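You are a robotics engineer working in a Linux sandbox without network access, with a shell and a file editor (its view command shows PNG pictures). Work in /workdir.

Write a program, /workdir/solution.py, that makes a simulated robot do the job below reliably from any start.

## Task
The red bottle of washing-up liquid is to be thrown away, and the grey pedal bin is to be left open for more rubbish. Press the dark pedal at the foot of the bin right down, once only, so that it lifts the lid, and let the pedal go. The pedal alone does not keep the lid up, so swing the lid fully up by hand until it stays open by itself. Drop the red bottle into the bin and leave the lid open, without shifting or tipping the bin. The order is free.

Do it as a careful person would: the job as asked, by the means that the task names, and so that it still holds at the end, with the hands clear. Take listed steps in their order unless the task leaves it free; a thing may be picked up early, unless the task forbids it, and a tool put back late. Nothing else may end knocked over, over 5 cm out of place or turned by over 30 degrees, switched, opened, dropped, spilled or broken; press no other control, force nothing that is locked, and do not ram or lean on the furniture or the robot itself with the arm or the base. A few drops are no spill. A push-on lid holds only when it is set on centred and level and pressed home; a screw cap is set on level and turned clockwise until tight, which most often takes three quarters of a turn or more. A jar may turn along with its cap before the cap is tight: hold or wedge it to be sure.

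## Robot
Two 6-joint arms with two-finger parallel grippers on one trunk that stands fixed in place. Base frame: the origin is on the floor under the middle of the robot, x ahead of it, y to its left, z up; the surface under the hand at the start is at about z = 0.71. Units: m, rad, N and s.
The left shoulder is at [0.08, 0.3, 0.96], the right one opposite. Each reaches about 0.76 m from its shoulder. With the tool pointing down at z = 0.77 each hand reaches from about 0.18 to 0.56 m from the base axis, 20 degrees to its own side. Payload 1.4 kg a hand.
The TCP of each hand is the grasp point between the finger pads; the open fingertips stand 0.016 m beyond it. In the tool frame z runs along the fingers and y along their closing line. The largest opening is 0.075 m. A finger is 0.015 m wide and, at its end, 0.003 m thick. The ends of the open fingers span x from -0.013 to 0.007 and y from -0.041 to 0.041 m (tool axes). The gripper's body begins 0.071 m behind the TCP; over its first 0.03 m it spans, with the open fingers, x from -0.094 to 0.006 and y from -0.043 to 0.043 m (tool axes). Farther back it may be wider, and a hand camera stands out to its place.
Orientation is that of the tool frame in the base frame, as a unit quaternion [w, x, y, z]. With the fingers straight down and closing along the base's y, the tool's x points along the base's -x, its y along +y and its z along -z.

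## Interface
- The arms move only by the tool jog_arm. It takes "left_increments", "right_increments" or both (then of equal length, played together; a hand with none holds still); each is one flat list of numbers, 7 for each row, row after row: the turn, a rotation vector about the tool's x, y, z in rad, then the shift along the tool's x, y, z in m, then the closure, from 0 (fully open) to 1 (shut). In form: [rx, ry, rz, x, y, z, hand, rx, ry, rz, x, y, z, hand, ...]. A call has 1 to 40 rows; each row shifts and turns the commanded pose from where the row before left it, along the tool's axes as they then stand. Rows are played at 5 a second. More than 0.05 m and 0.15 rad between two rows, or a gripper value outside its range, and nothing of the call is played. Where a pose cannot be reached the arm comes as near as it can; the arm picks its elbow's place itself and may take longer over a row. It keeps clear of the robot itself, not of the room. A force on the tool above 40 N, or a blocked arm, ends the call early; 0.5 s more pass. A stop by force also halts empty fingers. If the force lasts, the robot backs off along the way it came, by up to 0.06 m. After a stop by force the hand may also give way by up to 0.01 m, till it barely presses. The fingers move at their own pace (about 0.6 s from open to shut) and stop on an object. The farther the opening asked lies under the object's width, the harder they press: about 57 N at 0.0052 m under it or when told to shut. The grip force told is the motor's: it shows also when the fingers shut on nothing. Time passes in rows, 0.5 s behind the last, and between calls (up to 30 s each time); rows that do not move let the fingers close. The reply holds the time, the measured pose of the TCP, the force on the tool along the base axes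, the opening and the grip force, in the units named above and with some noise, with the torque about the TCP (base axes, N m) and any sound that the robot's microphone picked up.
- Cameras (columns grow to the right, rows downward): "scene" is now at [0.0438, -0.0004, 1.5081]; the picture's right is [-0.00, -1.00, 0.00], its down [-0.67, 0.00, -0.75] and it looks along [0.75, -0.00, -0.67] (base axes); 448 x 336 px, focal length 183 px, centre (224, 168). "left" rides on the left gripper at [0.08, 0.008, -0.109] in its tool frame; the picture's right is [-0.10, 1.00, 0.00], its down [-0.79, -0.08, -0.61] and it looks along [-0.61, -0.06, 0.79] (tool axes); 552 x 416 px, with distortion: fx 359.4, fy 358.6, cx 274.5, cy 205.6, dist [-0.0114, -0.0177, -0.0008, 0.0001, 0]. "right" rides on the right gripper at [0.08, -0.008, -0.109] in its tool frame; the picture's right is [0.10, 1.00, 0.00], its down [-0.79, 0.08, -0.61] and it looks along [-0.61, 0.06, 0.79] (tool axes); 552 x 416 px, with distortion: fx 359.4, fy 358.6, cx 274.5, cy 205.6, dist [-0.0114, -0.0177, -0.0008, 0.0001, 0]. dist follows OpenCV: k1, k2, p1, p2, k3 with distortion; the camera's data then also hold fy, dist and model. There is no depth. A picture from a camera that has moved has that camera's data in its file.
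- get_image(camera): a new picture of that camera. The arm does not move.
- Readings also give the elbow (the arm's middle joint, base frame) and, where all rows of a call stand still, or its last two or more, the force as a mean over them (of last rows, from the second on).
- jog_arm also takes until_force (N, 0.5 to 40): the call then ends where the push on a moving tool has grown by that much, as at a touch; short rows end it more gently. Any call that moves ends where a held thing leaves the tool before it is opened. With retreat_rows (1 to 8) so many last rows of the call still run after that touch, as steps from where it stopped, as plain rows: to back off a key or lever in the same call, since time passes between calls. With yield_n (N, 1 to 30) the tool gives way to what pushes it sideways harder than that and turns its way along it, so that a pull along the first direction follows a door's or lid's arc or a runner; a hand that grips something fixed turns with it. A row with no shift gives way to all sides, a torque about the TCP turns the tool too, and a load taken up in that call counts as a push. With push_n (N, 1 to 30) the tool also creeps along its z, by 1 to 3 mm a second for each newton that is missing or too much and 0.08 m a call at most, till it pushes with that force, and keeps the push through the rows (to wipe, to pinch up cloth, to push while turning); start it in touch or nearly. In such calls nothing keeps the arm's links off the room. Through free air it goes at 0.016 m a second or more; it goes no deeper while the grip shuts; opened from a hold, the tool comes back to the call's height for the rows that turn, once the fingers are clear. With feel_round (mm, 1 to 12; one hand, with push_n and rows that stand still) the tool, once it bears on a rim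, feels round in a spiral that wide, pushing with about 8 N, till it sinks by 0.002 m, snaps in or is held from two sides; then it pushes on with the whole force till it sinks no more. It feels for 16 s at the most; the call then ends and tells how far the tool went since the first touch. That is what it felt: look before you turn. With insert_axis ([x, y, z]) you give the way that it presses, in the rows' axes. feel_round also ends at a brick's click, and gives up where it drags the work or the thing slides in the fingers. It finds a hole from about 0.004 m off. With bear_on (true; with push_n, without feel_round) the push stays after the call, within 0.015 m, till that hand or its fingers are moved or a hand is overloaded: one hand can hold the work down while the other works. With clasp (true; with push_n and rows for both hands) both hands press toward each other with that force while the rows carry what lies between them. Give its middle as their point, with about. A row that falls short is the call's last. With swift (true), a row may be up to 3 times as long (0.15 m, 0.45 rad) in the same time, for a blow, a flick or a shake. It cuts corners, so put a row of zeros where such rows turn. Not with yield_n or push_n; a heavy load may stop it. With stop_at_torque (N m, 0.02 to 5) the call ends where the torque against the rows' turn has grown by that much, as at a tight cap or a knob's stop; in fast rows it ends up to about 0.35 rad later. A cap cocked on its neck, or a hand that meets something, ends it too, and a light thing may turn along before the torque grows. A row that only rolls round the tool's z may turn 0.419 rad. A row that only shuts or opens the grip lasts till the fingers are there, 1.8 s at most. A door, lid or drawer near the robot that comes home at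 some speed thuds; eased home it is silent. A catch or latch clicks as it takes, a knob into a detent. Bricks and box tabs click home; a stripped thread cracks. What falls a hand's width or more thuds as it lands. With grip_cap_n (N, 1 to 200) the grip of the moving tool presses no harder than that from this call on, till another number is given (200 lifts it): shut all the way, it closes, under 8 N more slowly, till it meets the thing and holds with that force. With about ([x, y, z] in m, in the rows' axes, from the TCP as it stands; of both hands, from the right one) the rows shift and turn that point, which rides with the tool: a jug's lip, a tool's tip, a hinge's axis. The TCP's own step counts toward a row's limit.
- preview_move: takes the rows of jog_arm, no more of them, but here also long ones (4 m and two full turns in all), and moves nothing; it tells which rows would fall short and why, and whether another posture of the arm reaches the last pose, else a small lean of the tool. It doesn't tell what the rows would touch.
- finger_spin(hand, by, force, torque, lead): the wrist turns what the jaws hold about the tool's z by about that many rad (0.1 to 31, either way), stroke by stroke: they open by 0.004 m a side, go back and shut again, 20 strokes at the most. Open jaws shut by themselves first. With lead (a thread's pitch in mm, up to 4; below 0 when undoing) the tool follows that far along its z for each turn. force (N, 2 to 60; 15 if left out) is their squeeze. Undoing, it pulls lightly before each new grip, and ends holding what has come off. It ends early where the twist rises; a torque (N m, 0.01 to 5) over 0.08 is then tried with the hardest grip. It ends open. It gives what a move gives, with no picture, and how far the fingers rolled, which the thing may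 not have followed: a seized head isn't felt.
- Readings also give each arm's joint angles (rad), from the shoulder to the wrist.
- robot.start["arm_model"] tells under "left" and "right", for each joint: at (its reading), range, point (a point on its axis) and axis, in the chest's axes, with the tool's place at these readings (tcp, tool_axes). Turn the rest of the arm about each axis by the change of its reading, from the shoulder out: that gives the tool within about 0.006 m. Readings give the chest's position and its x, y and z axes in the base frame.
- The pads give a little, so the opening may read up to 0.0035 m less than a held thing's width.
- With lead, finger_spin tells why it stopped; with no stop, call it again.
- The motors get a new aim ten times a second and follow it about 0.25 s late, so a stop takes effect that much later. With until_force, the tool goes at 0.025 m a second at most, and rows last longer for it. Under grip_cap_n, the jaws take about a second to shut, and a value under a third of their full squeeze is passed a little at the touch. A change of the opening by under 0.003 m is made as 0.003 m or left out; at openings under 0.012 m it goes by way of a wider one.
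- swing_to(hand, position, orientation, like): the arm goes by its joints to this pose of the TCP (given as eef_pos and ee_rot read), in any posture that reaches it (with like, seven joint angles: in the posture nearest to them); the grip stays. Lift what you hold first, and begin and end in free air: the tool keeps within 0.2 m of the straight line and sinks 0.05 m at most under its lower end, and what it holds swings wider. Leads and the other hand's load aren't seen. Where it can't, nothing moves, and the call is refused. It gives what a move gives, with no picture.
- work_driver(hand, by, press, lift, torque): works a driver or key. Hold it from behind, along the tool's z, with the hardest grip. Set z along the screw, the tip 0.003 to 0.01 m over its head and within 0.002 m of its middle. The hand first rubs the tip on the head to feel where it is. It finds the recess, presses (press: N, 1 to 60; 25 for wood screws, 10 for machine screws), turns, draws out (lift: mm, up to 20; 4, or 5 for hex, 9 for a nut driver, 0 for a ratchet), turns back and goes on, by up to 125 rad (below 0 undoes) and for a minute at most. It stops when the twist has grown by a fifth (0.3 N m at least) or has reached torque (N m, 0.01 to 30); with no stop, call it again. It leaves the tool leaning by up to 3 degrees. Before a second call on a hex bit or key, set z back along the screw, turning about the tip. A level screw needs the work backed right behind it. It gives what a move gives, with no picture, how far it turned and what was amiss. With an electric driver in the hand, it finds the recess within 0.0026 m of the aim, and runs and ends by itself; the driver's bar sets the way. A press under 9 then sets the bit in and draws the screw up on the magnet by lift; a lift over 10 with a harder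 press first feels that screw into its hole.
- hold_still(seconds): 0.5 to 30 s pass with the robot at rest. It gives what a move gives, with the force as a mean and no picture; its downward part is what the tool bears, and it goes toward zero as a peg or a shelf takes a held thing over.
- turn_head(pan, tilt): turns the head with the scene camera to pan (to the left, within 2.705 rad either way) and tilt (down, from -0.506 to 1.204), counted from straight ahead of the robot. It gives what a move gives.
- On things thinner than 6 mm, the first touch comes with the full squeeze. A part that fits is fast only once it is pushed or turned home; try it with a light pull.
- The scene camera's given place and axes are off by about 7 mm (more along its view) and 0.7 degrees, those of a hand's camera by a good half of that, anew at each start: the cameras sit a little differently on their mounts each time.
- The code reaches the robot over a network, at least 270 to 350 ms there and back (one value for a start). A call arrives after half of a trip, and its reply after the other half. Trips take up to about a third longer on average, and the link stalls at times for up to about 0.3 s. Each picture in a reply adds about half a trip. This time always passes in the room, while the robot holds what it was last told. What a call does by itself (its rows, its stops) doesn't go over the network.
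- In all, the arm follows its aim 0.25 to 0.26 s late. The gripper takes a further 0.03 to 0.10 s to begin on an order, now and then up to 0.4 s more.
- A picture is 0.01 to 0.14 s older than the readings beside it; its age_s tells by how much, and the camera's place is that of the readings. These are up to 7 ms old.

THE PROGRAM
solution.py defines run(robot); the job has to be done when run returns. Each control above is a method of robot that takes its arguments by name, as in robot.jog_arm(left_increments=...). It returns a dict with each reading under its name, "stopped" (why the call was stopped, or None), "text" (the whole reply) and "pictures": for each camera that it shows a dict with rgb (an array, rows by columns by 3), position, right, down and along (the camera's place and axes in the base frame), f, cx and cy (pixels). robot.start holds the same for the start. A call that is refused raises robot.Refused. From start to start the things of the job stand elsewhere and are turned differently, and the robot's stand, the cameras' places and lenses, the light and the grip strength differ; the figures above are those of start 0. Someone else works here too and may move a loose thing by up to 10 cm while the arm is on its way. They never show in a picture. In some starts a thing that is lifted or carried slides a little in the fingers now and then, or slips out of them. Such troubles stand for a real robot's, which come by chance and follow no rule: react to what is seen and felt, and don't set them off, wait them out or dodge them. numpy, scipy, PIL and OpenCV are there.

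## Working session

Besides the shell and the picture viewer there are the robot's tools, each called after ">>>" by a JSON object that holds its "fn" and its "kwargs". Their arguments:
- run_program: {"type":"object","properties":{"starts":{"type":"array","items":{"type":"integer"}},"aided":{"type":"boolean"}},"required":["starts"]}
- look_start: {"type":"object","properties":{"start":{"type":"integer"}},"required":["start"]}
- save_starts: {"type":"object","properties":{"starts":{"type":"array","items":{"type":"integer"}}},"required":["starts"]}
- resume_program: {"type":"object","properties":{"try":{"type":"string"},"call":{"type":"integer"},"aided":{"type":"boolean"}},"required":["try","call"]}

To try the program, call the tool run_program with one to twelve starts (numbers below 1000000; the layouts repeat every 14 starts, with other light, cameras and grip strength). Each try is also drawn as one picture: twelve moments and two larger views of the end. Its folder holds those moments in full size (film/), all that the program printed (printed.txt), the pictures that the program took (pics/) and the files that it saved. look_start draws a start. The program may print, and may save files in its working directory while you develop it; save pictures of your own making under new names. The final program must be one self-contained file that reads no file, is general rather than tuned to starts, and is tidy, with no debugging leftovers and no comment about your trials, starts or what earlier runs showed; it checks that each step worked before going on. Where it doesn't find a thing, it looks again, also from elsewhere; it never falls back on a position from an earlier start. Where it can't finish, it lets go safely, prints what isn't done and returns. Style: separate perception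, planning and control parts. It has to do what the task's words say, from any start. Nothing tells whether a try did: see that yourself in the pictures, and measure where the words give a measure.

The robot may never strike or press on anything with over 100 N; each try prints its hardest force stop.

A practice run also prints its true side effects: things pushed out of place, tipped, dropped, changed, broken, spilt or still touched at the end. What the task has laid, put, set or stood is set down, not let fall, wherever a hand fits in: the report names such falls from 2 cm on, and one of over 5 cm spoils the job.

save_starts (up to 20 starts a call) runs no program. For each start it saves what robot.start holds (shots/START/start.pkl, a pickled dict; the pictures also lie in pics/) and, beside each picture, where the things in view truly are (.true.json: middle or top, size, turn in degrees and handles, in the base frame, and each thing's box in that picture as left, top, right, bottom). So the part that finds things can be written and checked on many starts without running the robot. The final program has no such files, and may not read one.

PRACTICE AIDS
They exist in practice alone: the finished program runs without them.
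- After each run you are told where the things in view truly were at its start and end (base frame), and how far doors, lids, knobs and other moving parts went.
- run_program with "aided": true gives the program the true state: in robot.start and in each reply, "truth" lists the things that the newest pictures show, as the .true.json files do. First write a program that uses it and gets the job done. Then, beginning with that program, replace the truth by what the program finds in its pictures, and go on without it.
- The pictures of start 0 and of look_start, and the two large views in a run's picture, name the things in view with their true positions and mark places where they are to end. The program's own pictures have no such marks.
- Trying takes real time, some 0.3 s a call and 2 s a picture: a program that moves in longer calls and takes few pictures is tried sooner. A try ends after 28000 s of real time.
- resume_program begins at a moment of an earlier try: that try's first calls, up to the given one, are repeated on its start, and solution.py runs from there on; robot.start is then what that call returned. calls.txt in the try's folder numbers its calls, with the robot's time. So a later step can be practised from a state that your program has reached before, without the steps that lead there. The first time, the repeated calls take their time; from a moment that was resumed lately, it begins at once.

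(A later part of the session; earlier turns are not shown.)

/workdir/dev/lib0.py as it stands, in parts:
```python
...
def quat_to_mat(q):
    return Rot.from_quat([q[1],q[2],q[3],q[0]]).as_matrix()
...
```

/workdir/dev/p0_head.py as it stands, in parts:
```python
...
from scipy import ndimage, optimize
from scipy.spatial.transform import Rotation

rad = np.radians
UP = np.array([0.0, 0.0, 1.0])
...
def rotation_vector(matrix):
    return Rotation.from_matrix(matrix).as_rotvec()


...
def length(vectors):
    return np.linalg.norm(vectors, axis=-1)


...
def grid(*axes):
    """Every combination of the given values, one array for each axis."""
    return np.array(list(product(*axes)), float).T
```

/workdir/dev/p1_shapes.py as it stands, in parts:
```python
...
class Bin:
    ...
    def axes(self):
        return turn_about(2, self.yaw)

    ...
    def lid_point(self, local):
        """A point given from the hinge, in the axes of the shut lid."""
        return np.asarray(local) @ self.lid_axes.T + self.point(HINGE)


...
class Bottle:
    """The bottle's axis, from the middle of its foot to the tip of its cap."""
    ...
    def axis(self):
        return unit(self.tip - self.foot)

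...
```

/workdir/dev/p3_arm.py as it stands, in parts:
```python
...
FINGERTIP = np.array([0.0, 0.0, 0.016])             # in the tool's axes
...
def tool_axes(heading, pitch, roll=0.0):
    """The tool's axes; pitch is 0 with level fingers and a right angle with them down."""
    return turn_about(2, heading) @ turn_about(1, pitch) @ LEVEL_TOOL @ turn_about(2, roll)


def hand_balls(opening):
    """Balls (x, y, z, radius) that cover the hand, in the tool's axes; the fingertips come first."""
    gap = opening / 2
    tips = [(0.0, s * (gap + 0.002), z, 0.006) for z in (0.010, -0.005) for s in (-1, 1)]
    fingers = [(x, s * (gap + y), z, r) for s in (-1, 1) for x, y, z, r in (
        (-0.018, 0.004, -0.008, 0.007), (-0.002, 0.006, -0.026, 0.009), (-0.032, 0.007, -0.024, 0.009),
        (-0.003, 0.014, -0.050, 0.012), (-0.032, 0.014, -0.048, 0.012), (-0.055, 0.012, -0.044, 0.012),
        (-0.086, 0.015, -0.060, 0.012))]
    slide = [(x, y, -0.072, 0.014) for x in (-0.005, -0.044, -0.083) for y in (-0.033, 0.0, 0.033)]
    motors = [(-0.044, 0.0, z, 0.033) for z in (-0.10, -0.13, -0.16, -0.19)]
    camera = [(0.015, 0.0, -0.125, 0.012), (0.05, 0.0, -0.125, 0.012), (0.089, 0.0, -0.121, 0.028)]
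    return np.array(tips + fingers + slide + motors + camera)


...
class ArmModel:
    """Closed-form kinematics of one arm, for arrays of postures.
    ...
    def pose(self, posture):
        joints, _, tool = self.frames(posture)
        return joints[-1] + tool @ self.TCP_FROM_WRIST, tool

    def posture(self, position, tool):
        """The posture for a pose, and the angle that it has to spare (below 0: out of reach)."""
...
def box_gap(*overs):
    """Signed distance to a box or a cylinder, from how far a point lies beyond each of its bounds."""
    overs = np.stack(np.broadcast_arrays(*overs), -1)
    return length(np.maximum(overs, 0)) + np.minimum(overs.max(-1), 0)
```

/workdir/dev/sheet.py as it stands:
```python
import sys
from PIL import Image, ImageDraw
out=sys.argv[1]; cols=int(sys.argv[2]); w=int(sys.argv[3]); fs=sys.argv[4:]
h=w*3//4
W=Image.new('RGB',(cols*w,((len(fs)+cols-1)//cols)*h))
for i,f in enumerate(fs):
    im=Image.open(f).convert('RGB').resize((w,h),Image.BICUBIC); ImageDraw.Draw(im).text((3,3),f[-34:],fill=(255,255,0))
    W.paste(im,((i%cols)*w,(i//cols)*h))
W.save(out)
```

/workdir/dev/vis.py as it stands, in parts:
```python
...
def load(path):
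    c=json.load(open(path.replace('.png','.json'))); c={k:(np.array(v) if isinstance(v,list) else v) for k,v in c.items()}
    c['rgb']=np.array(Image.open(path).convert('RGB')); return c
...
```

View /workdir/pics/a.png

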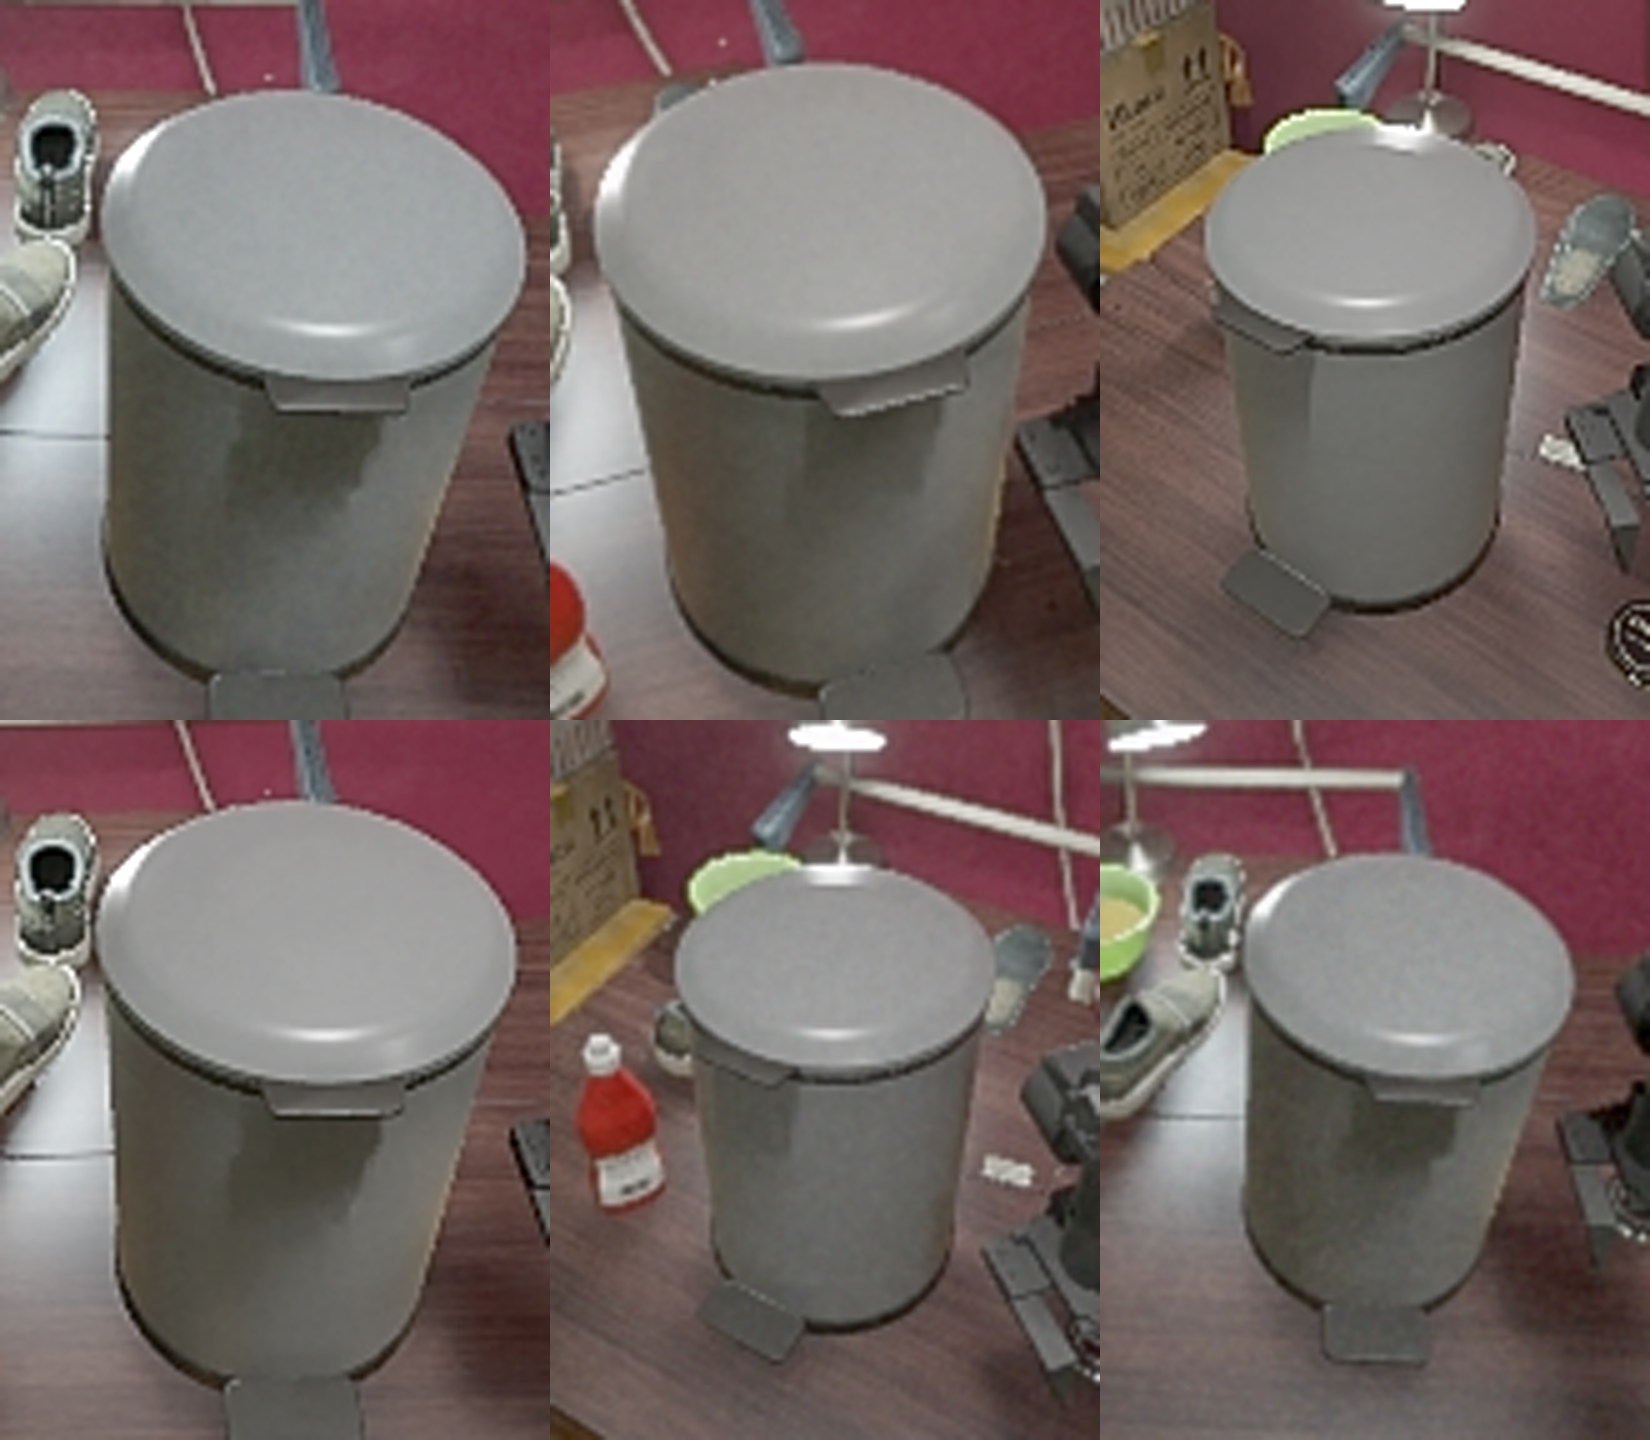

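```bash
cd /workdir; cat > dev/p4_plan.py <<'E'
@dataclass(frozen=True)
class Room:
    """What one arm has to keep clear of."""
    bin: Bin
    bottle: Bottle
    other_arm: tuple

    CLUTTER_Z = DESK_Z + 0.11       # the desk counts as bare only before the pedal and round the bottle

    def gaps(self, points):
        """For each obstacle, the points' signed distances to it."""
        z = points[..., 2]
        in_bin = (points - self.bin.point([0.0, 0.0, 0.0])) @ self.bin.axes
        in_lid = (points - self.bin.point(HINGE)) @ self.bin.lid_axes
        from_pedal = in_bin - PEDAL_MIDDLE
        from_disc = in_lid - [-HINGE[0], 0.0, LID_THICKNESS / 2 - 0.002]
        from_tab = np.abs(in_lid - [-0.262, 0.0, 0.002]) - [0.014, 0.037, 0.005]
        from_axis = length(in_bin[..., :2])
        bare = np.maximum(0.22 - length(from_pedal[..., :2]), BIN_RADIUS - from_axis)
        gaps = {
            "wall": box_gap(np.abs(from_axis - BIN_RADIUS + 0.005) - 0.005, z - RIM_Z),
            "lid": np.minimum(box_gap(length(from_disc[..., :2]) - LID_RADIUS,
                                      np.abs(from_disc[..., 2]) - LID_THICKNESS / 2),
                              box_gap(*np.moveaxis(from_tab, -1, 0))),
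            "pedal": box_gap(np.abs(from_pedal[..., 0]) - 0.028, np.abs(from_pedal[..., 1]) - 0.04,
                             from_pedal[..., 2]),
            "desk": z - DESK_Z,
            "trunk": np.minimum(box_gap(points[..., 0] - 0.15, z - 0.88),
                                box_gap(length(points[..., :2]) - 0.07, z - 1.6)),
        }
        middles, radii = self.other_arm
        flat = points.reshape(-1, 3)
        gaps["other arm"] = (distance.cdist(flat, middles) - radii).min(-1).reshape(z.shape) - 0.02
        if self.bottle is not None:
            balls = bottle_balls(self.bottle)
            gaps["bottle"] = (distance.cdist(flat, balls[:, :3]) - balls[:, 3]).min(-1).reshape(z.shape)
            bare = np.maximum(bare, 0.2 - length((points - self.bottle.point(0.14))[..., :2]))
        gaps["clutter"] = box_gap(z - self.CLUTTER_Z, bare)
        return gaps


def bottle_balls(bottle):
    """Balls (x, y, z, radius) that cover the bottle, however it is turned about its axis."""
    heights, radii = np.array([(0.025, 0.043), (0.06, 0.042), (0.095, 0.042), (0.13, 0.042), (0.16, 0.033),
                               (0.185, 0.02), (0.205, 0.016), (0.217, 0.01)]).T
    return np.column_stack([bottle.point(heights), radii])


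@dataclass(frozen=True)
class Planner:
    """Judges and finds poses and paths for one arm with a given opening and load."""
    model: ArmModel
    room: Room
    opening: float
    load: np.ndarray = None

    def with_lid(self, angle):
        return replace(self, room=replace(self.room, bin=replace(self.room.bin, lid=angle)))

    def clearance(self, postures, touching=None):
        """The least gap in each posture. Touching maps an obstacle to the balls that may meet it."""
        middles, radii = self.model.balls(postures, self.opening, self.load)
        least = np.inf
        for name, gap in self.room.gaps(middles).items():
            gap = gap - radii
            if touching and name in touching:
                gap[..., touching[name]] = np.inf
            least = np.minimum(least, gap.min(-1))
        return least

    def merit(self, positions, tools, touching=None):
        """The clearance of each pose, cut down where a joint is near its limit."""
        postures, spare = self.model.posture(positions, tools)
        merit = 0.2 * (spare - 0.05)
        within = merit > 0
        if within.any():
            merit[within] = np.minimum(merit[within], self.clearance(postures[within], touching))
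        return merit

    def path(self, start, goal, margin=0.04, fits=None):
        """Postures from start to goal, straight if that is clear, else by one or two places between.

        Near the ends, the margin shrinks to the clearance that they have. Fits may rule postures out.
        """
        ends = np.array([start, goal])
        end_gaps = self.clearance(ends) - 0.003
        end_places = self.model.pose(ends)[0]

        def shortfall(routes, steps):
            postures = route_postures(routes, steps)
            away = length(self.model.pose(postures)[0][..., None, :] - end_places)
            wanted = np.minimum(margin, (end_gaps + 0.25 * np.maximum(away - 0.01, 0)).min(-1))
            lack = wanted - self.clearance(postures)
            if fits is not None:
                lack = np.where(fits(postures), lack, 1.0)
            return lack.max(-1)

        if shortfall(ends[None], 60)[0] <= 0:
            return route_postures(ends, 60)
        rng = np.random.default_rng(0)
        low, high = self.model.limits.T + [[0.1], [-0.1]]
        for spread in (0.15, 0.25, 0.35, 0.5, 0.5, 0.7, 0.7, 0.9):
            shares = np.sort(rng.uniform(0, 1, (250, 2, 1)), axis=1)
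            offsets = spread * (rng.normal(size=(250, 1, 6)) + 0.5 * rng.normal(size=(250, 2, 6)))
            between = np.clip(start + shares * (goal - start) + offsets, low, high)
            routes = np.concatenate([np.tile(start, (250, 1, 1)), between, np.tile(goal, (250, 1, 1))], 1)
            routes = routes[shortfall(routes, 5) <= 0]
            for route in routes[np.argsort(length(np.diff(routes, axis=1)).sum(-1))]:
                if shortfall(route[None], 30)[0] <= 0:
                    return route_postures(route, 30)
        return None


def route_postures(routes, steps):
    """Evenly spaced postures along each leg of routes (..., corner, joint)."""
    shares = np.arange(1, steps + 1)[:, None] / steps
    legs = routes[..., :-1, None, :] + shares * np.diff(routes, axis=-2)[..., None, :]
    return np.concatenate([routes[..., :1, :], legs.reshape(routes.shape[:-2] + (-1, 6))], -2)


def bearing(model, point):
    return np.arctan2(*(point - model.base)[1::-1])


PRESS_POINT = PEDAL_MIDDLE + [-0.008, 0.0, 0.0]
TIPS = slice(0, TIP_BALLS)


def plan_press(planner):
    """The tool's axes for pressing the pedal with the shut fingertips, and their merit."""
    bin_ = planner.room.bin
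    point = bin_.point(PRESS_POINT)
    swing, pitch, roll = grid(rad(np.arange(-50, 51, 10)), rad(np.arange(40, 81, 5)), rad(np.arange(-90, 91, 15)))
    tools = tool_axes(bearing(planner.model, point) + swing, pitch, roll)
    touching = {"pedal": slice(0, FINGER_BALLS), "desk": slice(0, FINGER_BALLS)}
    merit = np.min([planner.merit(point + rise * UP - tools @ FINGERTIP, tools, touching)
                    for rise in (0.05, 0.0, -PEDAL_TRAVEL)], 0)
    best = np.argmax(np.minimum(merit, 0.035) + 0.008 * pitch - 0.004 * np.abs(swing) - 0.002 * np.abs(roll))
    return tools[best], merit[best]


def plan_push(planner):
    """Where on the lid's underside the shut fingertips push it up, the tool's axes, and their merit."""
    bin_ = planner.room.bin
    reach, side, swing, pitch, roll = grid((0.17, 0.19, 0.21), (-0.05, -0.025, 0.0, 0.025, 0.05),
                                           rad(np.arange(-45, 46, 15)), rad([-30, -20, -10, 0]), rad([-50, -25, 0, 25, 50]))
    spots = np.column_stack([-reach, side, np.full_like(reach, -0.002)])
    tools = tool_axes(bearing(planner.model, bin_.point(HINGE)) + swing, pitch, roll)
    merit = np.inf
    for lid, hand in ((LID_BY_PEDAL, LID_BY_PEDAL - rad(14)), (LID_BY_PEDAL,) * 2, (LID_OPEN,) * 2):
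        tips = replace(bin_, lid=hand).lid_point(spots)
        merit = np.minimum(merit, planner.with_lid(lid).merit(tips - tools @ FINGERTIP, tools, {"lid": slice(0, 10)}))
    square = tools[:, :, 2] @ bin_.axes[:, 0]
    best = np.argmax(np.minimum(merit, 0.025) + 0.02 * square + 0.1 * reach - 0.05 * np.abs(side) - 0.003 * np.abs(roll))
    return spots[best], tools[best], merit[best]


E
sed -i 's/^from scipy.spatial.transform import Rotation/from scipy.spatial import distance\nfrom scipy.spatial.transform import Rotation/' dev/p0_head.py
cat > dev/t_plan.py <<'E'
import sys,pickle,json,time; sys.path.insert(0,'dev')
exec(''.join(open(f'dev/{f}.py').read() for f in('p0_head','p1_shapes','p3_arm','p4_plan')))
from lib0 import quat_to_mat
np.set_printoptions(precision=3,suppress=True,linewidth=160)
def hpr(R):
    h=np.arctan2(R[1,2],R[0,2]); p=-np.arcsin(R[2,2]); L=tool_axes(h,p).T@R
    return np.degrees([h,p,np.arctan2(L[1,0],L[0,0])]).round()
def layout(s):
    st=pickle.load(open(f'shots/{s}/start.pkl','rb')); T={t['name']:t for t in json.load(open(f'shots/{s}/pics/000_scene.true.json'))['things']}
    b=Bin(*T['pedal bin']['centre'][:2],rad(T['pedal bin']['yaw']+90)); f=np.r_[T['washing-up liquid']['centre'][:2],DESK_Z]
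    return st,b,Bottle(f,f+UP*BOTTLE_HEIGHT)
if __name__=='__main__':
  for s in (0,2,3,6,11,13):
    st,b,bo=layout(s)
    M={k:ArmModel(st,k) for k in('left','right')}
    Q={k:M[k].posture(np.array(st[k+'_eef_pos']),quat_to_mat(st[k+'_ee_rot']))[0] for k in M}
    far=(np.array([[0,0,5.]]),np.array([0.]))
    for k in M:
        t=time.time()
        P=Planner(M[k],Room(b,bo,far),0.0)
        R,m=plan_press(P); q=M[k].posture(b.point(PRESS_POINT)+0.05*UP-R@FINGERTIP,R)[0]
        path=P.path(Q[k],q)
        sp,R2,m2=plan_push(P)
        print(s,k,'press',hpr(R),round(m,3),q,None if path is None else len(path),'push',sp,hpr(R2),round(m2,3),round(time.time()-t,1))
E
python3 dev/t_plan.py
```

```text
0 left press [-40.  55.  45.] 0.028 [-0.977  0.705  1.64   0.203  0.156  0.56 ] 91 push [-0.21   0.05  -0.002] [ -3. -30. -50.] 0.017 1.6
0 right press [ 31.  50. -45.] 0.029 [ 0.648  0.261  2.431 -0.246 -0.068 -0.705] None push [-0.21   0.    -0.002] [ 18. -20. -50.] 0.02 1.6
2 left press [-48.  45.  30.] 0.028 [-1.101  0.673  1.791 -0.09   0.186  0.334] 91 push [-0.21   0.05  -0.002] [-24. -30.  50.] 0.02 1.2
2 right press [ 28.  50. -45.] 0.029 [ 0.625  0.043  2.704 -0.299 -0.088 -0.68 ] 91 push [-0.21   0.    -0.002] [ 15. -20. -50.] 0.019 0.8
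3 left press [-34.  45. -45.] 0.03 [-0.526  0.621  1.916 -0.179 -0.053 -0.732] 91 push [-0.17  -0.05  -0.002] [-38. -30.   0.] -0.149 0.4
3 right press [ -5.  55. -45.] 0.028 [ 0.772  0.887  1.281  0.541 -0.446 -0.034] 91 push [-0.21   0.    -0.002] [-20. -20. -50.] 0.02 1.5
6 left press [-40.  45. -45.] 0.03 [-0.637  0.75   1.678 -0.07  -0.048 -0.737] 91 push [-0.17  -0.025 -0.002] [-42. -30.  -0.] -0.243 0.3
6 right press [ -1.  55. -45.] 0.028 [ 0.651  0.691  1.649  0.301 -0.366 -0.205] 91 push [-0.21   0.    -0.002] [-27. -20. -50.] 0.02 0.7
11 left press [-49.  50.  45.] 0.028 [-0.93   0.56   1.956 -0.071  0.05   0.726] 91 push [-0.21   0.05  -0.002] [-34. -30.  50.] 0.02 1.0
11 right press [ 25.  55. -45.] 0.028 [ 0.753  0.335  2.253 -0.034 -0.176 -0.528] None push [-0.21   0.    -0.002] [ 17. -20. -50.] 0.02 1.6
13 left press [-40.  55.  45.] 0.028 [-0.977  0.705  1.641  0.203  0.156  0.56 ] 91 push [-0.21   0.05  -0.002] [ -3. -30. -50.] 0.017 1.3
13 right press [ 31.  50. -45.] 0.029 [ 0.648  0.26   2.433 -0.246 -0.068 -0.704] None push [-0.21   0.    -0.002] [ 18. -20. -50.] 0.02 1.5
```

```bash
cd /workdir; python3 - <<'E'
s=open('dev/p3_arm.py').read()
s=s.replace("""    fingers = [(x, s * (gap + y), z, r) for s in (-1, 1) for x, y, z, r in (""","""    fingers = [(x, s * (gap + y), z, r) for x, y, z, r in (""").replace("(-0.086, 0.015, -0.060, 0.012))]","(-0.086, 0.015, -0.060, 0.012)) for s in (-1, 1)]")
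open('dev/p3_arm.py','w').write(s)
s=open('dev/p0_head.py').read()
s=s.replace("import Rotation","import Rotation, Slerp")
open('dev/p0_head.py','w').write(s)
E
cat > dev/p5_ctl.py <<'E'
# ----------------------------------------------------------------- control

OPEN, SHUT = 0.0, 1.0


class Arm:
    """Moves one arm. The aim is the commanded pose, which the soft arm only nearly takes."""
    ROW_SHIFT, ROW_TURN, MOST_ROWS = 0.04, 0.13, 40

    def __init__(self, robot, side):
        self.robot, self.side = robot, side
        self.model = ArmModel(robot.start, side)
        self.reading = robot.start
        self.aim = self.pose
        self.closure = OPEN

    @property
    def pose(self):
        w, x, y, z = self.reading[f"{self.side}_ee_rot"]
        return np.array(self.reading[f"{self.side}_eef_pos"]), Rotation.from_quat([x, y, z, w]).as_matrix()

    @property
    def posture(self):
        return self.model.posture(*self.pose)[0]

    @property
    def opening(self):
        return self.reading[f"{self.side}_width"]

    @property
    def force(self):
        return np.array(self.reading.get(f"{self.side}_mean force", self.reading[f"{self.side}_ft_force"]))

    def play(self, rows, **options):
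        flat = [float(value) for row in rows for value in (*row, self.closure)]
        self.reading = self.robot.jog_arm(**{f"{self.side}_increments": flat}, **options)
        if self.reading["stopped"]:
            self.aim = self.pose
        return not self.reading["stopped"]

    def rest(self, rows=2, **options):
        return self.play(np.zeros((rows, 6)), **options)

    def grip(self, closure, **options):
        self.closure = closure
        self.rest(1, **options)

    def follow(self, positions, tools, pace=1.0):
        """Lead the aim through these poses, easing in and out. False if the robot stopped early."""
        positions = np.vstack([self.aim[0], positions])
        turns = Rotation.from_matrix(np.concatenate([[self.aim[1]], tools]))
        costs = np.maximum(length(np.diff(positions, axis=0)) / self.ROW_SHIFT,
                           (turns[:-1].inv() * turns[1:]).magnitude() / self.ROW_TURN) / pace
        marks = np.concatenate([[0.0], np.cumsum(costs + 1e-6)])
        rows_in_all = np.pi / 2 * marks[-1]
        calls = int(np.ceil(rows_in_all / self.MOST_ROWS))
        count = max(int(np.ceil(rows_in_all / calls)), 2)
        eased = (1 - np.cos(np.pi * np.arange(1, count + 1) / count)) / 2
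        for call in range(calls):
            at = np.minimum((call + eased) / calls, 1.0) * marks[-1]
            places = np.column_stack([np.interp(at, marks, column) for column in positions.T])
            rows = []
            for place, tool in zip(places, Slerp(marks, turns)(at).as_matrix()):
                position, axes = self.aim
                rows.append([*rotation_vector(axes.T @ tool), *((place - position) @ axes)])
                self.aim = place, tool
            if not self.play(rows):
                return False
        return True

    def move(self, position, tool=None, pace=1.0):
        return self.follow([position], [self.aim[1] if tool is None else tool], pace)

    def shift(self, step, pace=1.0):
        return self.move(self.aim[0] + step, pace=pace)

    def settle(self, position, tool=None, pace=0.4):
        """Move to a pose in free air, and take up what the joints' friction leaves of the way."""
        self.move(position, tool, pace)
        for _ in range(3):
            miss = position - self.pose[0]
            if length(miss) < 0.002 or length(self.aim[0] - position) > 0.012:
                break
            self.shift(0.8 * miss, pace)


E
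cat > dev/dbg.py <<'E'
np.set_printoptions(precision=4, suppress=True, linewidth=200)
def truth(d,name):
    for x in d.get('truth') or []:
        if x['name']==name: return x
def show(arm,tag):
    d=arm.reading; p,R=arm.pose
    a=truth(d,'pedal'); b=truth(d,'pedal bin lid'); c=truth(d,'pedal bin'); w=truth(d,'washing-up liquid')
    print(tag,arm.side[0],d['t'],p,'err',(1000*(p-arm.aim[0])).round().astype(int),'F',arm.force.round(1),'w',arm.opening,d['stopped'] or '',
          '| ped',a and a['now'],'lid',b and b['now'],'bin',c and (c['centre'][:2],c['yaw'],c['tilt']),'bot',w and (w['centre'],w['yaw'],w['tilt']),d.get('heard',''))
def true_bin(d):
    c=truth(d,'pedal bin'); return Bin(*c['centre'][:2],rad(c['yaw']+90))
def true_bottle(d):
    f=np.r_[truth(d,'washing-up liquid')['centre'][:2],DESK_Z]; return Bottle(f,f+UP*BOTTLE_HEIGHT)
E
cat > dev/e4.py <<'E'
def run(robot):
    L,R=Arm(robot,'left'),Arm(robot,'right')
    b=true_bin(robot.start); bo=true_bottle(robot.start)
    def planner(a,o,b,opening=0.0): return Planner(a.model,Room(b,bo,o.model.balls(o.posture,o.opening)),opening)
    def travel(a,P,p,T):
        path=P.path(a.posture,a.model.posture(p,T)[0]); a.follow(*a.model.pose(path[1:])); show(a,'travel')
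    for a,s in((L,1),(R,-1)):
        a.closure=SHUT
        a.move([0.27,s*0.33,0.98],tool_axes(0,rad(80))); show(a,'ready')
    P=planner(L,R,b); T,m=plan_press(P)
    pt=b.point(PRESS_POINT)-T@FINGERTIP
    travel(L,P,pt+0.05*UP,T)
    L.settle(pt+0.05*UP); show(L,'hover')
    robot.get_image(camera='left')
    L.settle(pt+0.015*UP); show(L,'near')
    robot.get_image(camera='left')
    robot.get_image(camera='scene')
    for i in range(16):
        L.shift(-0.007*UP,pace=0.1); show(L,'press')
        if truth(L.reading,'pedal')['now']>6.2: break
    robot.get_image(camera='left')
    robot.get_image(camera='scene')
    b=replace(b,lid=LID_BY_PEDAL)
    P=planner(R,L,b); sp,T2,m=plan_push(P); print(sp,m)
    at=lambda a: replace(b,lid=rad(a)).lid_point(sp)-T2@FINGERTIP
    travel(R,P,at(51),T2)
    robot.get_image(camera='scene'); robot.get_image(camera='right')
    for a in (60,64,68,72,76,80,82,84,86,88,90,92):
        R.move(at(a),pace=0.2); show(R,f'push{a}')
        if a in(76,92): robot.get_image(camera='scene'); robot.get_image(camera='right')
    R.move(at(55),pace=0.5); show(R,'back')
    robot.get_image(camera='scene')
    for i in range(5):
        L.shift(0.02*UP,pace=0.15); show(L,'release')
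    robot.get_image(camera='scene')
E
cat > dev/mk.sh <<'E'
#!/bin/bash
cd /workdir/dev; cat p[0-5]*.py dbg.py $1 > ../solution.py; python3 -m py_compile ../solution.py
E
chmod +x dev/mk.sh; dev/mk.sh e4.py
```

```text
(no output)
```

>>> {"fn": "run_program", "kwargs": {"starts": [0], "aided": true}}

```text
start 0: the program ran to its end; ended at 73 s after 50 calls; force stops 0; side effects: none; picture: runs/005_start0/film.png
truly, at the start (base frame, m): pedal middle [0.4, -0.1, 0.749], turned to -0.0 degrees (shut 0.0, open 6.0); pedal bin lid middle [0.549, -0.1, 1.073], turned to -0.0 degrees (shut 0.0, open 94.0); washing-up liquid middle [0.522, 0.168, 0.822], turned 20.0 degrees; pedal bin middle [0.55, -0.1, 0.882], turned -90.0 degrees; black tin lid middle [0.558, -0.385, 0.727], turned -90.0 degrees; black polish tin middle [0.558, -0.385, 0.719], turned -90.0 degrees; nail brush middle [0.56, -0.495, 0.727], turned -102.0 degrees; right desk drawer middle [0.411, -0.49, 0.615], slid to 0.0 (shut 0.0, open 0.26); sticker middle [0.712, -0.23, 0.71], turned -80.0 degrees; sponge middle [0.558, -0.615, 0.726]; left desk drawer middle [0.411, 0.01, 0.615], slid to 0.0 (shut 0.0, open 0.26); right trainer middle [0.762, 0.139, 0.758], turned -29.0 degrees; yellow toothbrush middle [0.757, -0.114, 0.718], turned 20.0 degrees
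truly, at the end (base frame, m): pedal middle [0.404, -0.105, 0.749], turned to -0.0 degrees (shut 0.0, open 6.0); pedal bin lid middle [0.702, -0.098, 1.184], turned to 94.0 degrees (shut 0.0, open 94.0); washing-up liquid middle [0.522, 0.168, 0.822], turned 20.0 degrees; pedal bin middle [0.554, -0.102, 0.882], turned -89.0 degrees; left desk drawer middle [0.411, 0.01, 0.615], slid to 0.0 (shut 0.0, open 0.26); black tin lid middle [0.558, -0.385, 0.727], turned -90.0 degrees; black polish tin middle [0.558, -0.385, 0.719], turned -90.0 degrees; right trainer middle [0.762, 0.139, 0.758], turned -29.0 degrees
truly, parts that move: pedal turns from 0 (shut) to 6 (open) degrees: -0 at the start, -0 to 6.5 on the way, -0 at the end; pedal bin lid turns from 0 (shut) to 94 (open) degrees: -0 at the start, -0 to 94 on the way, 94 at the end; right desk drawer slides from 0 (shut) to 260 (open) mm: 0 at the start, 0 to 0 on the way, 0 at the end; left desk drawer slides from 0 (shut) to 260 (open) mm: 0 at the start, 0 to 0 on the way, 0 at the end
2] err [-3 -1  1] F [-9.  -3.1 -5.1] w 0.0  | ped 6.5 lid 74.1 bin ([0.55, -0.1], -90.0, 0) bot ([0.522, 0.168, 0.822], 20.0, 0) 
push76 r 47.6 [ 0.6029 -0.1011  1.2607] err [-4  0  1] F [-5.7 -2.4 -3.8] w 0.0  | ped 6.5 lid 78.4 bin ([0.55, -0.1], -90.0, 0) bot ([0.522, 0.168, 0.822], 20.0, 0) 
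push80 r 49.9 [ 0.6179 -0.1011  1.2643] err [-3  0  2] F [-6.4 -2.4 -4.9] w 0.0  | ped 6.5 lid 83.0 bin ([0.55, -0.1], -90.0, 0) bot ([0.522, 0.168, 0.822], 20.0, 0) 
push82 r 51.2 [ 0.6255 -0.101   1.2659] err [-3  0  2] F [-8.1 -3.  -4.8] w 0.0  | ped 6.5 lid 85.4 bin ([0.55, -0.1], -90.0, 0) bot ([0.522, 0.168, 0.822], 20.0, 0) 
push84 r 52.4 [ 0.6322 -0.102   1.2679] err [-3 -1  3] F [-10.9  -3.5  -5.9] w 0.0  | ped 6.5 lid 87.5 bin ([0.55, -0.1], -90.0, 0) bot ([0.522, 0.168, 0.822], 20.0, 0) 
push86 r 53.6 [ 0.6393 -0.1013  1.2691] err [-3  0  4] F [-8.9 -2.7 -5.5] w 0.0  | ped 6.5 lid 89.7 bin ([0.55, -0.1], -90.0, 0) bot ([0.522, 0.168, 0.822], 20.0, 0) 
push88 r 54.9 [ 0.6466 -0.1011  1.2703] err [-3  0  4] F [-11.2  -4.2  -6.8] w 0.0  | ped 6.5 lid 92.2 bin ([0.55, -0.1], -90.0, 0) bot ([0.522, 0.168, 0.822], 20.0, 0) 
push90 r 56.2 [ 0.6531 -0.1015  1.2709] err [-4 -1  5] F [-7.7 -3.2 -4.3] w 0.0  | ped 6.5 lid 94.0 bin ([0.55, -0.1], -90.0, 0) bot ([0.522, 0.168, 0.822], 20.0, 0) 
push92 r 57.4 [ 0.6572 -0.1002  1.2732] err [-7  1  7] F [-9.8 -3.1 -4.3] w 0.0  | ped 6.5 lid 94.0 bin ([0.554, -0.102], -89.0, 0) bot ([0.522, 0.168, 0.822], 20.0, 0) 
back r 61.4 [ 0.5413 -0.099   1.2224] err [ 4  2 -5] F [4.3 2.2 2.8] w 0.0  | ped 6.5 lid 94.0 bin ([0.554, -0.102], -89.0, 0) bot ([0.522, 0.168, 0.822], 20.0, 0) 
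release l 63.9 [ 0.3909 -0.1018  0.7502] err [  5 -10  17] F [-1.1 -2.7  5.4] w 0.0  | ped 6.5 lid 94.0 bin ([0.554, -0.102], -89.0, 0) bot ([0.522, 0.168, 0.822], 20.0, 0) 
release l 65.9 [ 0.3895 -0.0982  0.7552] err [ 4 -6  2] F [ 3.5 -5.8 -3. ] w 0.0  | ped 5.7 lid 94.0 bin ([0.554, -0.102], -89.0, 0) bot ([0.522, 0.168, 0.822], 20.0, 0) 
release l 67.9 [ 0.3864 -0.0937  0.7707] err [ 1 -2 -3] F [ 1.2 -3.5 -1.3] w 0.0  | ped 2.1 lid 94.0 bin ([0.554, -0.102], -89.0, 0) bot ([0.522, 0.168, 0.822], 20.0, 0) 
release l 69.9 [ 0.3834 -0.089   0.7854] err [-2  3 -8] F [ 0.3 -1.3 -2.3] w 0.0  | ped -0.0 lid 94.0 bin ([0.554, -0.102], -89.0, 0) bot ([0.522, 0.168, 0.822], 20.0, 0) 
release l 72.0 [ 0.3829 -0.0889  0.8044] err [-3  3 -9] F [ 0.4  0.2 -2.4] w 0.0  | ped -0.0 lid 94.0 bin ([0.554, -0.102], -89.0, 0) bot ([0.522, 0.168, 0.822], 20.0, 0)
```

```bash
cd /workdir; head -26 runs/005_start0/printed.txt | cut -c1-135; python3 dev/sheet.py pics/a.png 4 448 $(ls runs/005_start0/pics/*.png | grep -v 000_)
```

```text
ready l 2.1 [0.2728 0.3301 0.9811] err [3 0 1] F [ 3.4 -1.8  0.5] w 0.0  | ped -0.0 lid -0.0 bin ([0.55, -0.1], -90.0, 0) bot ([0.522, 
ready r 4.3 [ 0.273  -0.3282  0.9802] err [3 2 0] F [ 1.3  0.5 -0.6] w 0.0  | ped -0.0 lid -0.0 bin ([0.55, -0.1], -90.0, 0) bot ([0.52
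travel l 10.1 [ 0.3799 -0.0948  0.8209] err [-5 -1  4] F [-3.2  3.7  0.6] w 0.0  | ped -0.0 lid -0.0 bin ([0.55, -0.1], -90.0, 0) bot (
hover l 12.6 [ 0.3849 -0.0937  0.8174] err [-4  0  3] F [-3.1  3.8  0.5] w 0.0  | ped -0.0 lid -0.0 bin ([0.55, -0.1], -90.0, 0) bot ([
near l 18.3 [ 0.3835 -0.093   0.7797] err [-2 -1  3] F [-3.5  3.5  2. ] w 0.0  | ped -0.0 lid -0.0 bin ([0.55, -0.1], -90.0, 0) bot ([0
press l 20.7 [ 0.3835 -0.0928  0.7787] err [-2 -1  9] F [-2.6  4.   4.1] w 0.0  | ped 0.0 lid -0.0 bin ([0.55, -0.1], -90.0, 0) bot ([0
press l 22.1 [ 0.3841 -0.0934  0.7779] err [-1 -1 16] F [-3.3  5.4  6.4] w 0.0  | ped 0.0 lid -0.0 bin ([0.55, -0.1], -90.0, 0) bot ([0
press l 23.5 [ 0.3852 -0.0941  0.777 ] err [ 0 -2 22] F [-4.5  3.1 11.6] w 0.0  | ped 0.0 lid -0.0 bin ([0.55, -0.1], -90.0, 0) bot ([0
press l 25.0 [ 0.386  -0.095   0.7763] err [ 0 -3 28] F [-6.9  6.5 12.1] w 0.0  | ped 0.0 lid -0.0 bin ([0.55, -0.1], -90.0, 0) bot ([0
press l 26.4 [ 0.3868 -0.0955  0.7761] err [ 1 -4 35] F [-7.9  6.7 15. ] w 0.0  | ped 0.0 lid 0.0 bin ([0.55, -0.1], -90.0, 0) bot ([0.
press l 27.8 [ 0.3867 -0.0963  0.7724] err [ 1 -4 38] F [-7.6  6.9 16. ] w 0.0  | ped 0.7 lid 7.4 bin ([0.55, -0.1], -90.0, 0) bot ([0.
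press l 29.2 [ 0.3868 -0.0962  0.7642] err [ 1 -4 37] F [-8.   6.4 16.2] w 0.0  | ped 2.6 lid 27.6 bin ([0.55, -0.1], -90.0, 0) bot ([0
press l 30.7 [ 0.387  -0.0964  0.7514] err [ 1 -4 31] F [-7.   4.1 12.3] w 0.0  | ped 5.8 lid 60.7 bin ([0.55, -0.1], -90.0, 0) bot ([0
press l 32.1 [ 0.3875 -0.0965  0.7481] err [ 2 -5 35] F [-10.1   7.7  16.4] w 0.0  | ped 6.5 lid 68.2 bin ([0.55, -0.1], -90.0, 0) bot 
[-0.21   0.    -0.002] 0.026596094906068197
travel r 38.7 [ 0.525  -0.1029  1.2154] err [-1 -2 -3] F [-0.9 -1.6 -1.4] w 0.0  | ped 6.5 lid 68.2 bin ([0.55, -0.1], -90.0, 0) bot ([
push60 r 41.9 [ 0.5494 -0.1015  1.2389] err [-3 -1  2] F [-4.  -2.  -2.4] w 0.0  | ped 6.5 lid 68.2 bin ([0.55, -0.1], -90.0, 0) bot ([
push64 r 43.3 [ 0.562  -0.1024  1.245 ] err [-3 -2  1] F [-4.7 -0.6 -3.4] w 0.0  | ped 6.5 lid 68.2 bin ([0.55, -0.1], -90.0, 0) bot ([
push68 r 44.7 [ 0.5748 -0.1027  1.2514] err [-4 -2  1] F [-2.2 -0.1  0.5] w 0.0  | ped 6.5 lid 69.5 bin ([0.55, -0.1], -90.0, 0) bot ([
push72 r 46.1 [ 0.5893 -0.1017  1.2562] err [-3 -1  1] F [-9.  -3.1 -5.1] w 0.0  | ped 6.5 lid 74.1 bin ([0.55, -0.1], -90.0, 0) bot ([
push76 r 47.6 [ 0.6029 -0.1011  1.2607] err [-4  0  1] F [-5.7 -2.4 -3.8] w 0.0  | ped 6.5 lid 78.4 bin ([0.55, -0.1], -90.0, 0) bot ([
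push80 r 49.9 [ 0.6179 -0.1011  1.2643] err [-3  0  2] F [-6.4 -2.4 -4.9] w 0.0  | ped 6.5 lid 83.0 bin ([0.55, -0.1], -90.0, 0) bot ([
push82 r 51.2 [ 0.6255 -0.101   1.2659] err [-3  0  2] F [-8.1 -3.  -4.8] w 0.0  | ped 6.5 lid 85.4 bin ([0.55, -0.1], -90.0, 0) bot ([
push84 r 52.4 [ 0.6322 -0.102   1.2679] err [-3 -1  3] F [-10.9  -3.5  -5.9] w 0.0  | ped 6.5 lid 87.5 bin ([0.55, -0.1], -90.0, 0) bot
push86 r 53.6 [ 0.6393 -0.1013  1.2691] err [-3  0  4] F [-8.9 -2.7 -5.5] w 0.0  | ped 6.5 lid 89.7 bin ([0.55, -0.1], -90.0, 0) bot ([
push88 r 54.9 [ 0.6466 -0.1011  1.2703] err [-3  0  4] F [-11.2  -4.2  -6.8] w 0.0  | ped 6.5 lid 92.2 bin ([0.55, -0.1], -90.0, 0) bot
```

View /workdir/pics/a.png

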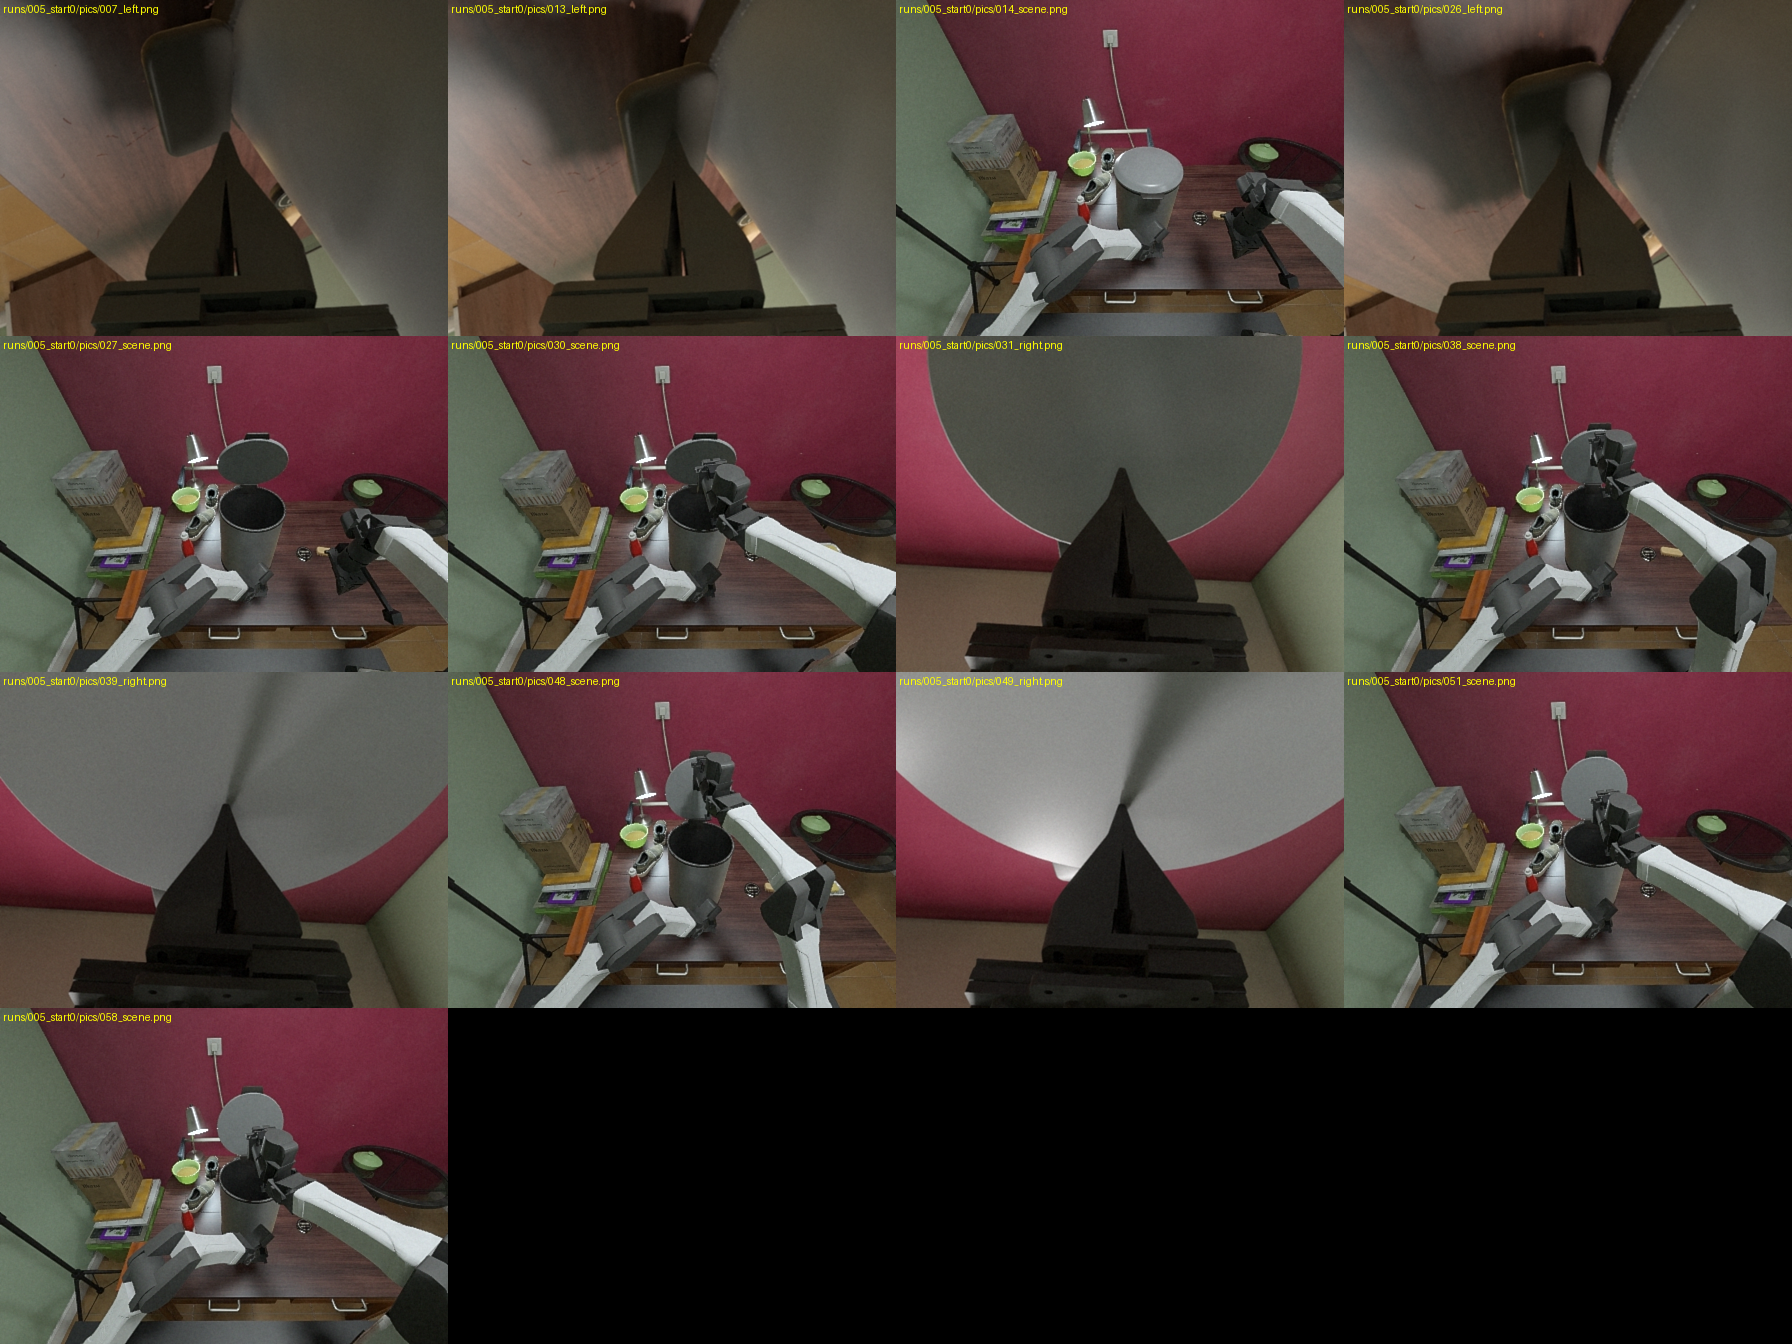

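```bash
cd /workdir; cat >> dev/dbg.py <<'E'
import pickle
class Logged:
    """dev wrapper: keeps every reply for offline work"""
    def __init__(s,robot):
        s._r=robot; s.start=robot.start; s.Refused=robot.Refused; s.log=[('start',{},robot.start)]; s.tag=''
    def __getattr__(s,name):
        f=getattr(s._r,name)
        def call(**kw):
            d=f(**kw); s.log.append((name,dict(kw,tag=s.tag),d)); return d
        return call
    def save(s): pickle.dump(s.log,open('log.pkl','wb'))
E
cat > dev/e5.py <<'E'
def run(robot):
    robot=Logged(robot)
    try: go(robot)
    finally: robot.save()
def go(robot):
    L,R=Arm(robot,'left'),Arm(robot,'right')
    b=true_bin(robot.start); bo=true_bottle(robot.start)
    def planner(a,o,b,opening=0.0): return Planner(a.model,Room(b,bo,o.model.balls(o.posture,o.opening)),opening)
    def travel(a,P,p,T):
        path=P.path(a.posture,a.model.posture(p,T)[0]); a.follow(*a.model.pose(path[1:])); show(a,'travel')
    def pic(c,tag): robot.tag=tag; robot.get_image(camera=c); robot.tag=''
    for a,s in((L,1),(R,-1)):
        a.closure=SHUT
        a.move([0.27,s*0.33,0.98],tool_axes(0,rad(80)))
    pic('scene','ready')
    P=planner(L,R,b); T,m=plan_press(P)
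    pt=b.point(PRESS_POINT)-T@FINGERTIP
    travel(L,P,pt+0.05*UP-0.07*T[:,2],T)
    pic('left','far')
    L.settle(pt+0.05*UP)
    pic('left','hover')
    L.settle(pt+0.025*UP); show(L,'near')
    pic('left','near')
    for i in range(16):
        L.shift(-0.007*UP,pace=0.1); show(L,'press')
        if truth(L.reading,'pedal')['now']>6.2: break
    pic('scene','pressed')
    b=replace(b,lid=LID_BY_PEDAL)
    P=planner(R,L,b); sp,T2,m=plan_push(P); print(sp,m)
    at=lambda a: replace(b,lid=rad(a)).lid_point(sp)-T2@FINGERTIP
    travel(R,P,at(51),T2)
    pic('scene','before'); pic('right','before')
    for a in (74,78,81,84,87,90):
        R.move(at(a-3),pace=0.4); R.move(at(a),pace=0.15); show(R,f'push{a}')
        pic('scene','push'); pic('right','push')
        R.move(at(55),pace=0.3); R.rest(10); show(R,'back')
        pic('scene','back')
        if truth(R.reading,'pedal bin lid')['now']>93: break
    L.shift(0.1*UP,pace=0.15); show(L,'release')
    b=replace(b,lid=LID_OPEN)
    travel(R,planner(R,L,b),np.array([0.27,-0.33,0.98]),tool_axes(0,rad(80)))
    travel(L,planner(L,R,b),np.array([0.27,0.33,0.98]),tool_axes(0,rad(80)))
    pic('scene','open')
    bo=true_bottle(robot.log[-1][2]); print(bo)
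    L.grip(OPEN)
    g=bo.point(0.203); T=tool_axes(bearing(L.model,g),rad(30))
    travel(L,planner(L,R,b,0.075),g-0.1*T[:,2],T)
    pic('left','pre'); show(L,'pre')
    bo=true_bottle(L.reading); g=bo.point(0.203)+0.008*UP
    L.settle(g-0.05*T[:,2]); pic('left','pre2')
    L.settle(g+0.005*T[:,2]); pic('left','at'); L.rest(5); show(L,'at')
    L.grip(SHUT); show(L,'shut'); pic('left','shut'); print(L.reading['left_finger_force'])
    L.shift(0.05*UP,pace=0.3); L.rest(5); show(L,'lift'); pic('left','lift'); pic('scene','lift')
    for p in (20,10,0,-10):
        L.move(L.aim[0]+0.03*UP,tool_axes(bearing(L.model,g),rad(p)),pace=0.5); L.rest(5); show(L,f'pitch{p}')
    pic('left','tilt'); pic('scene','tilt')
E
dev/mk.sh e5.py
```

```text
(no output)
```

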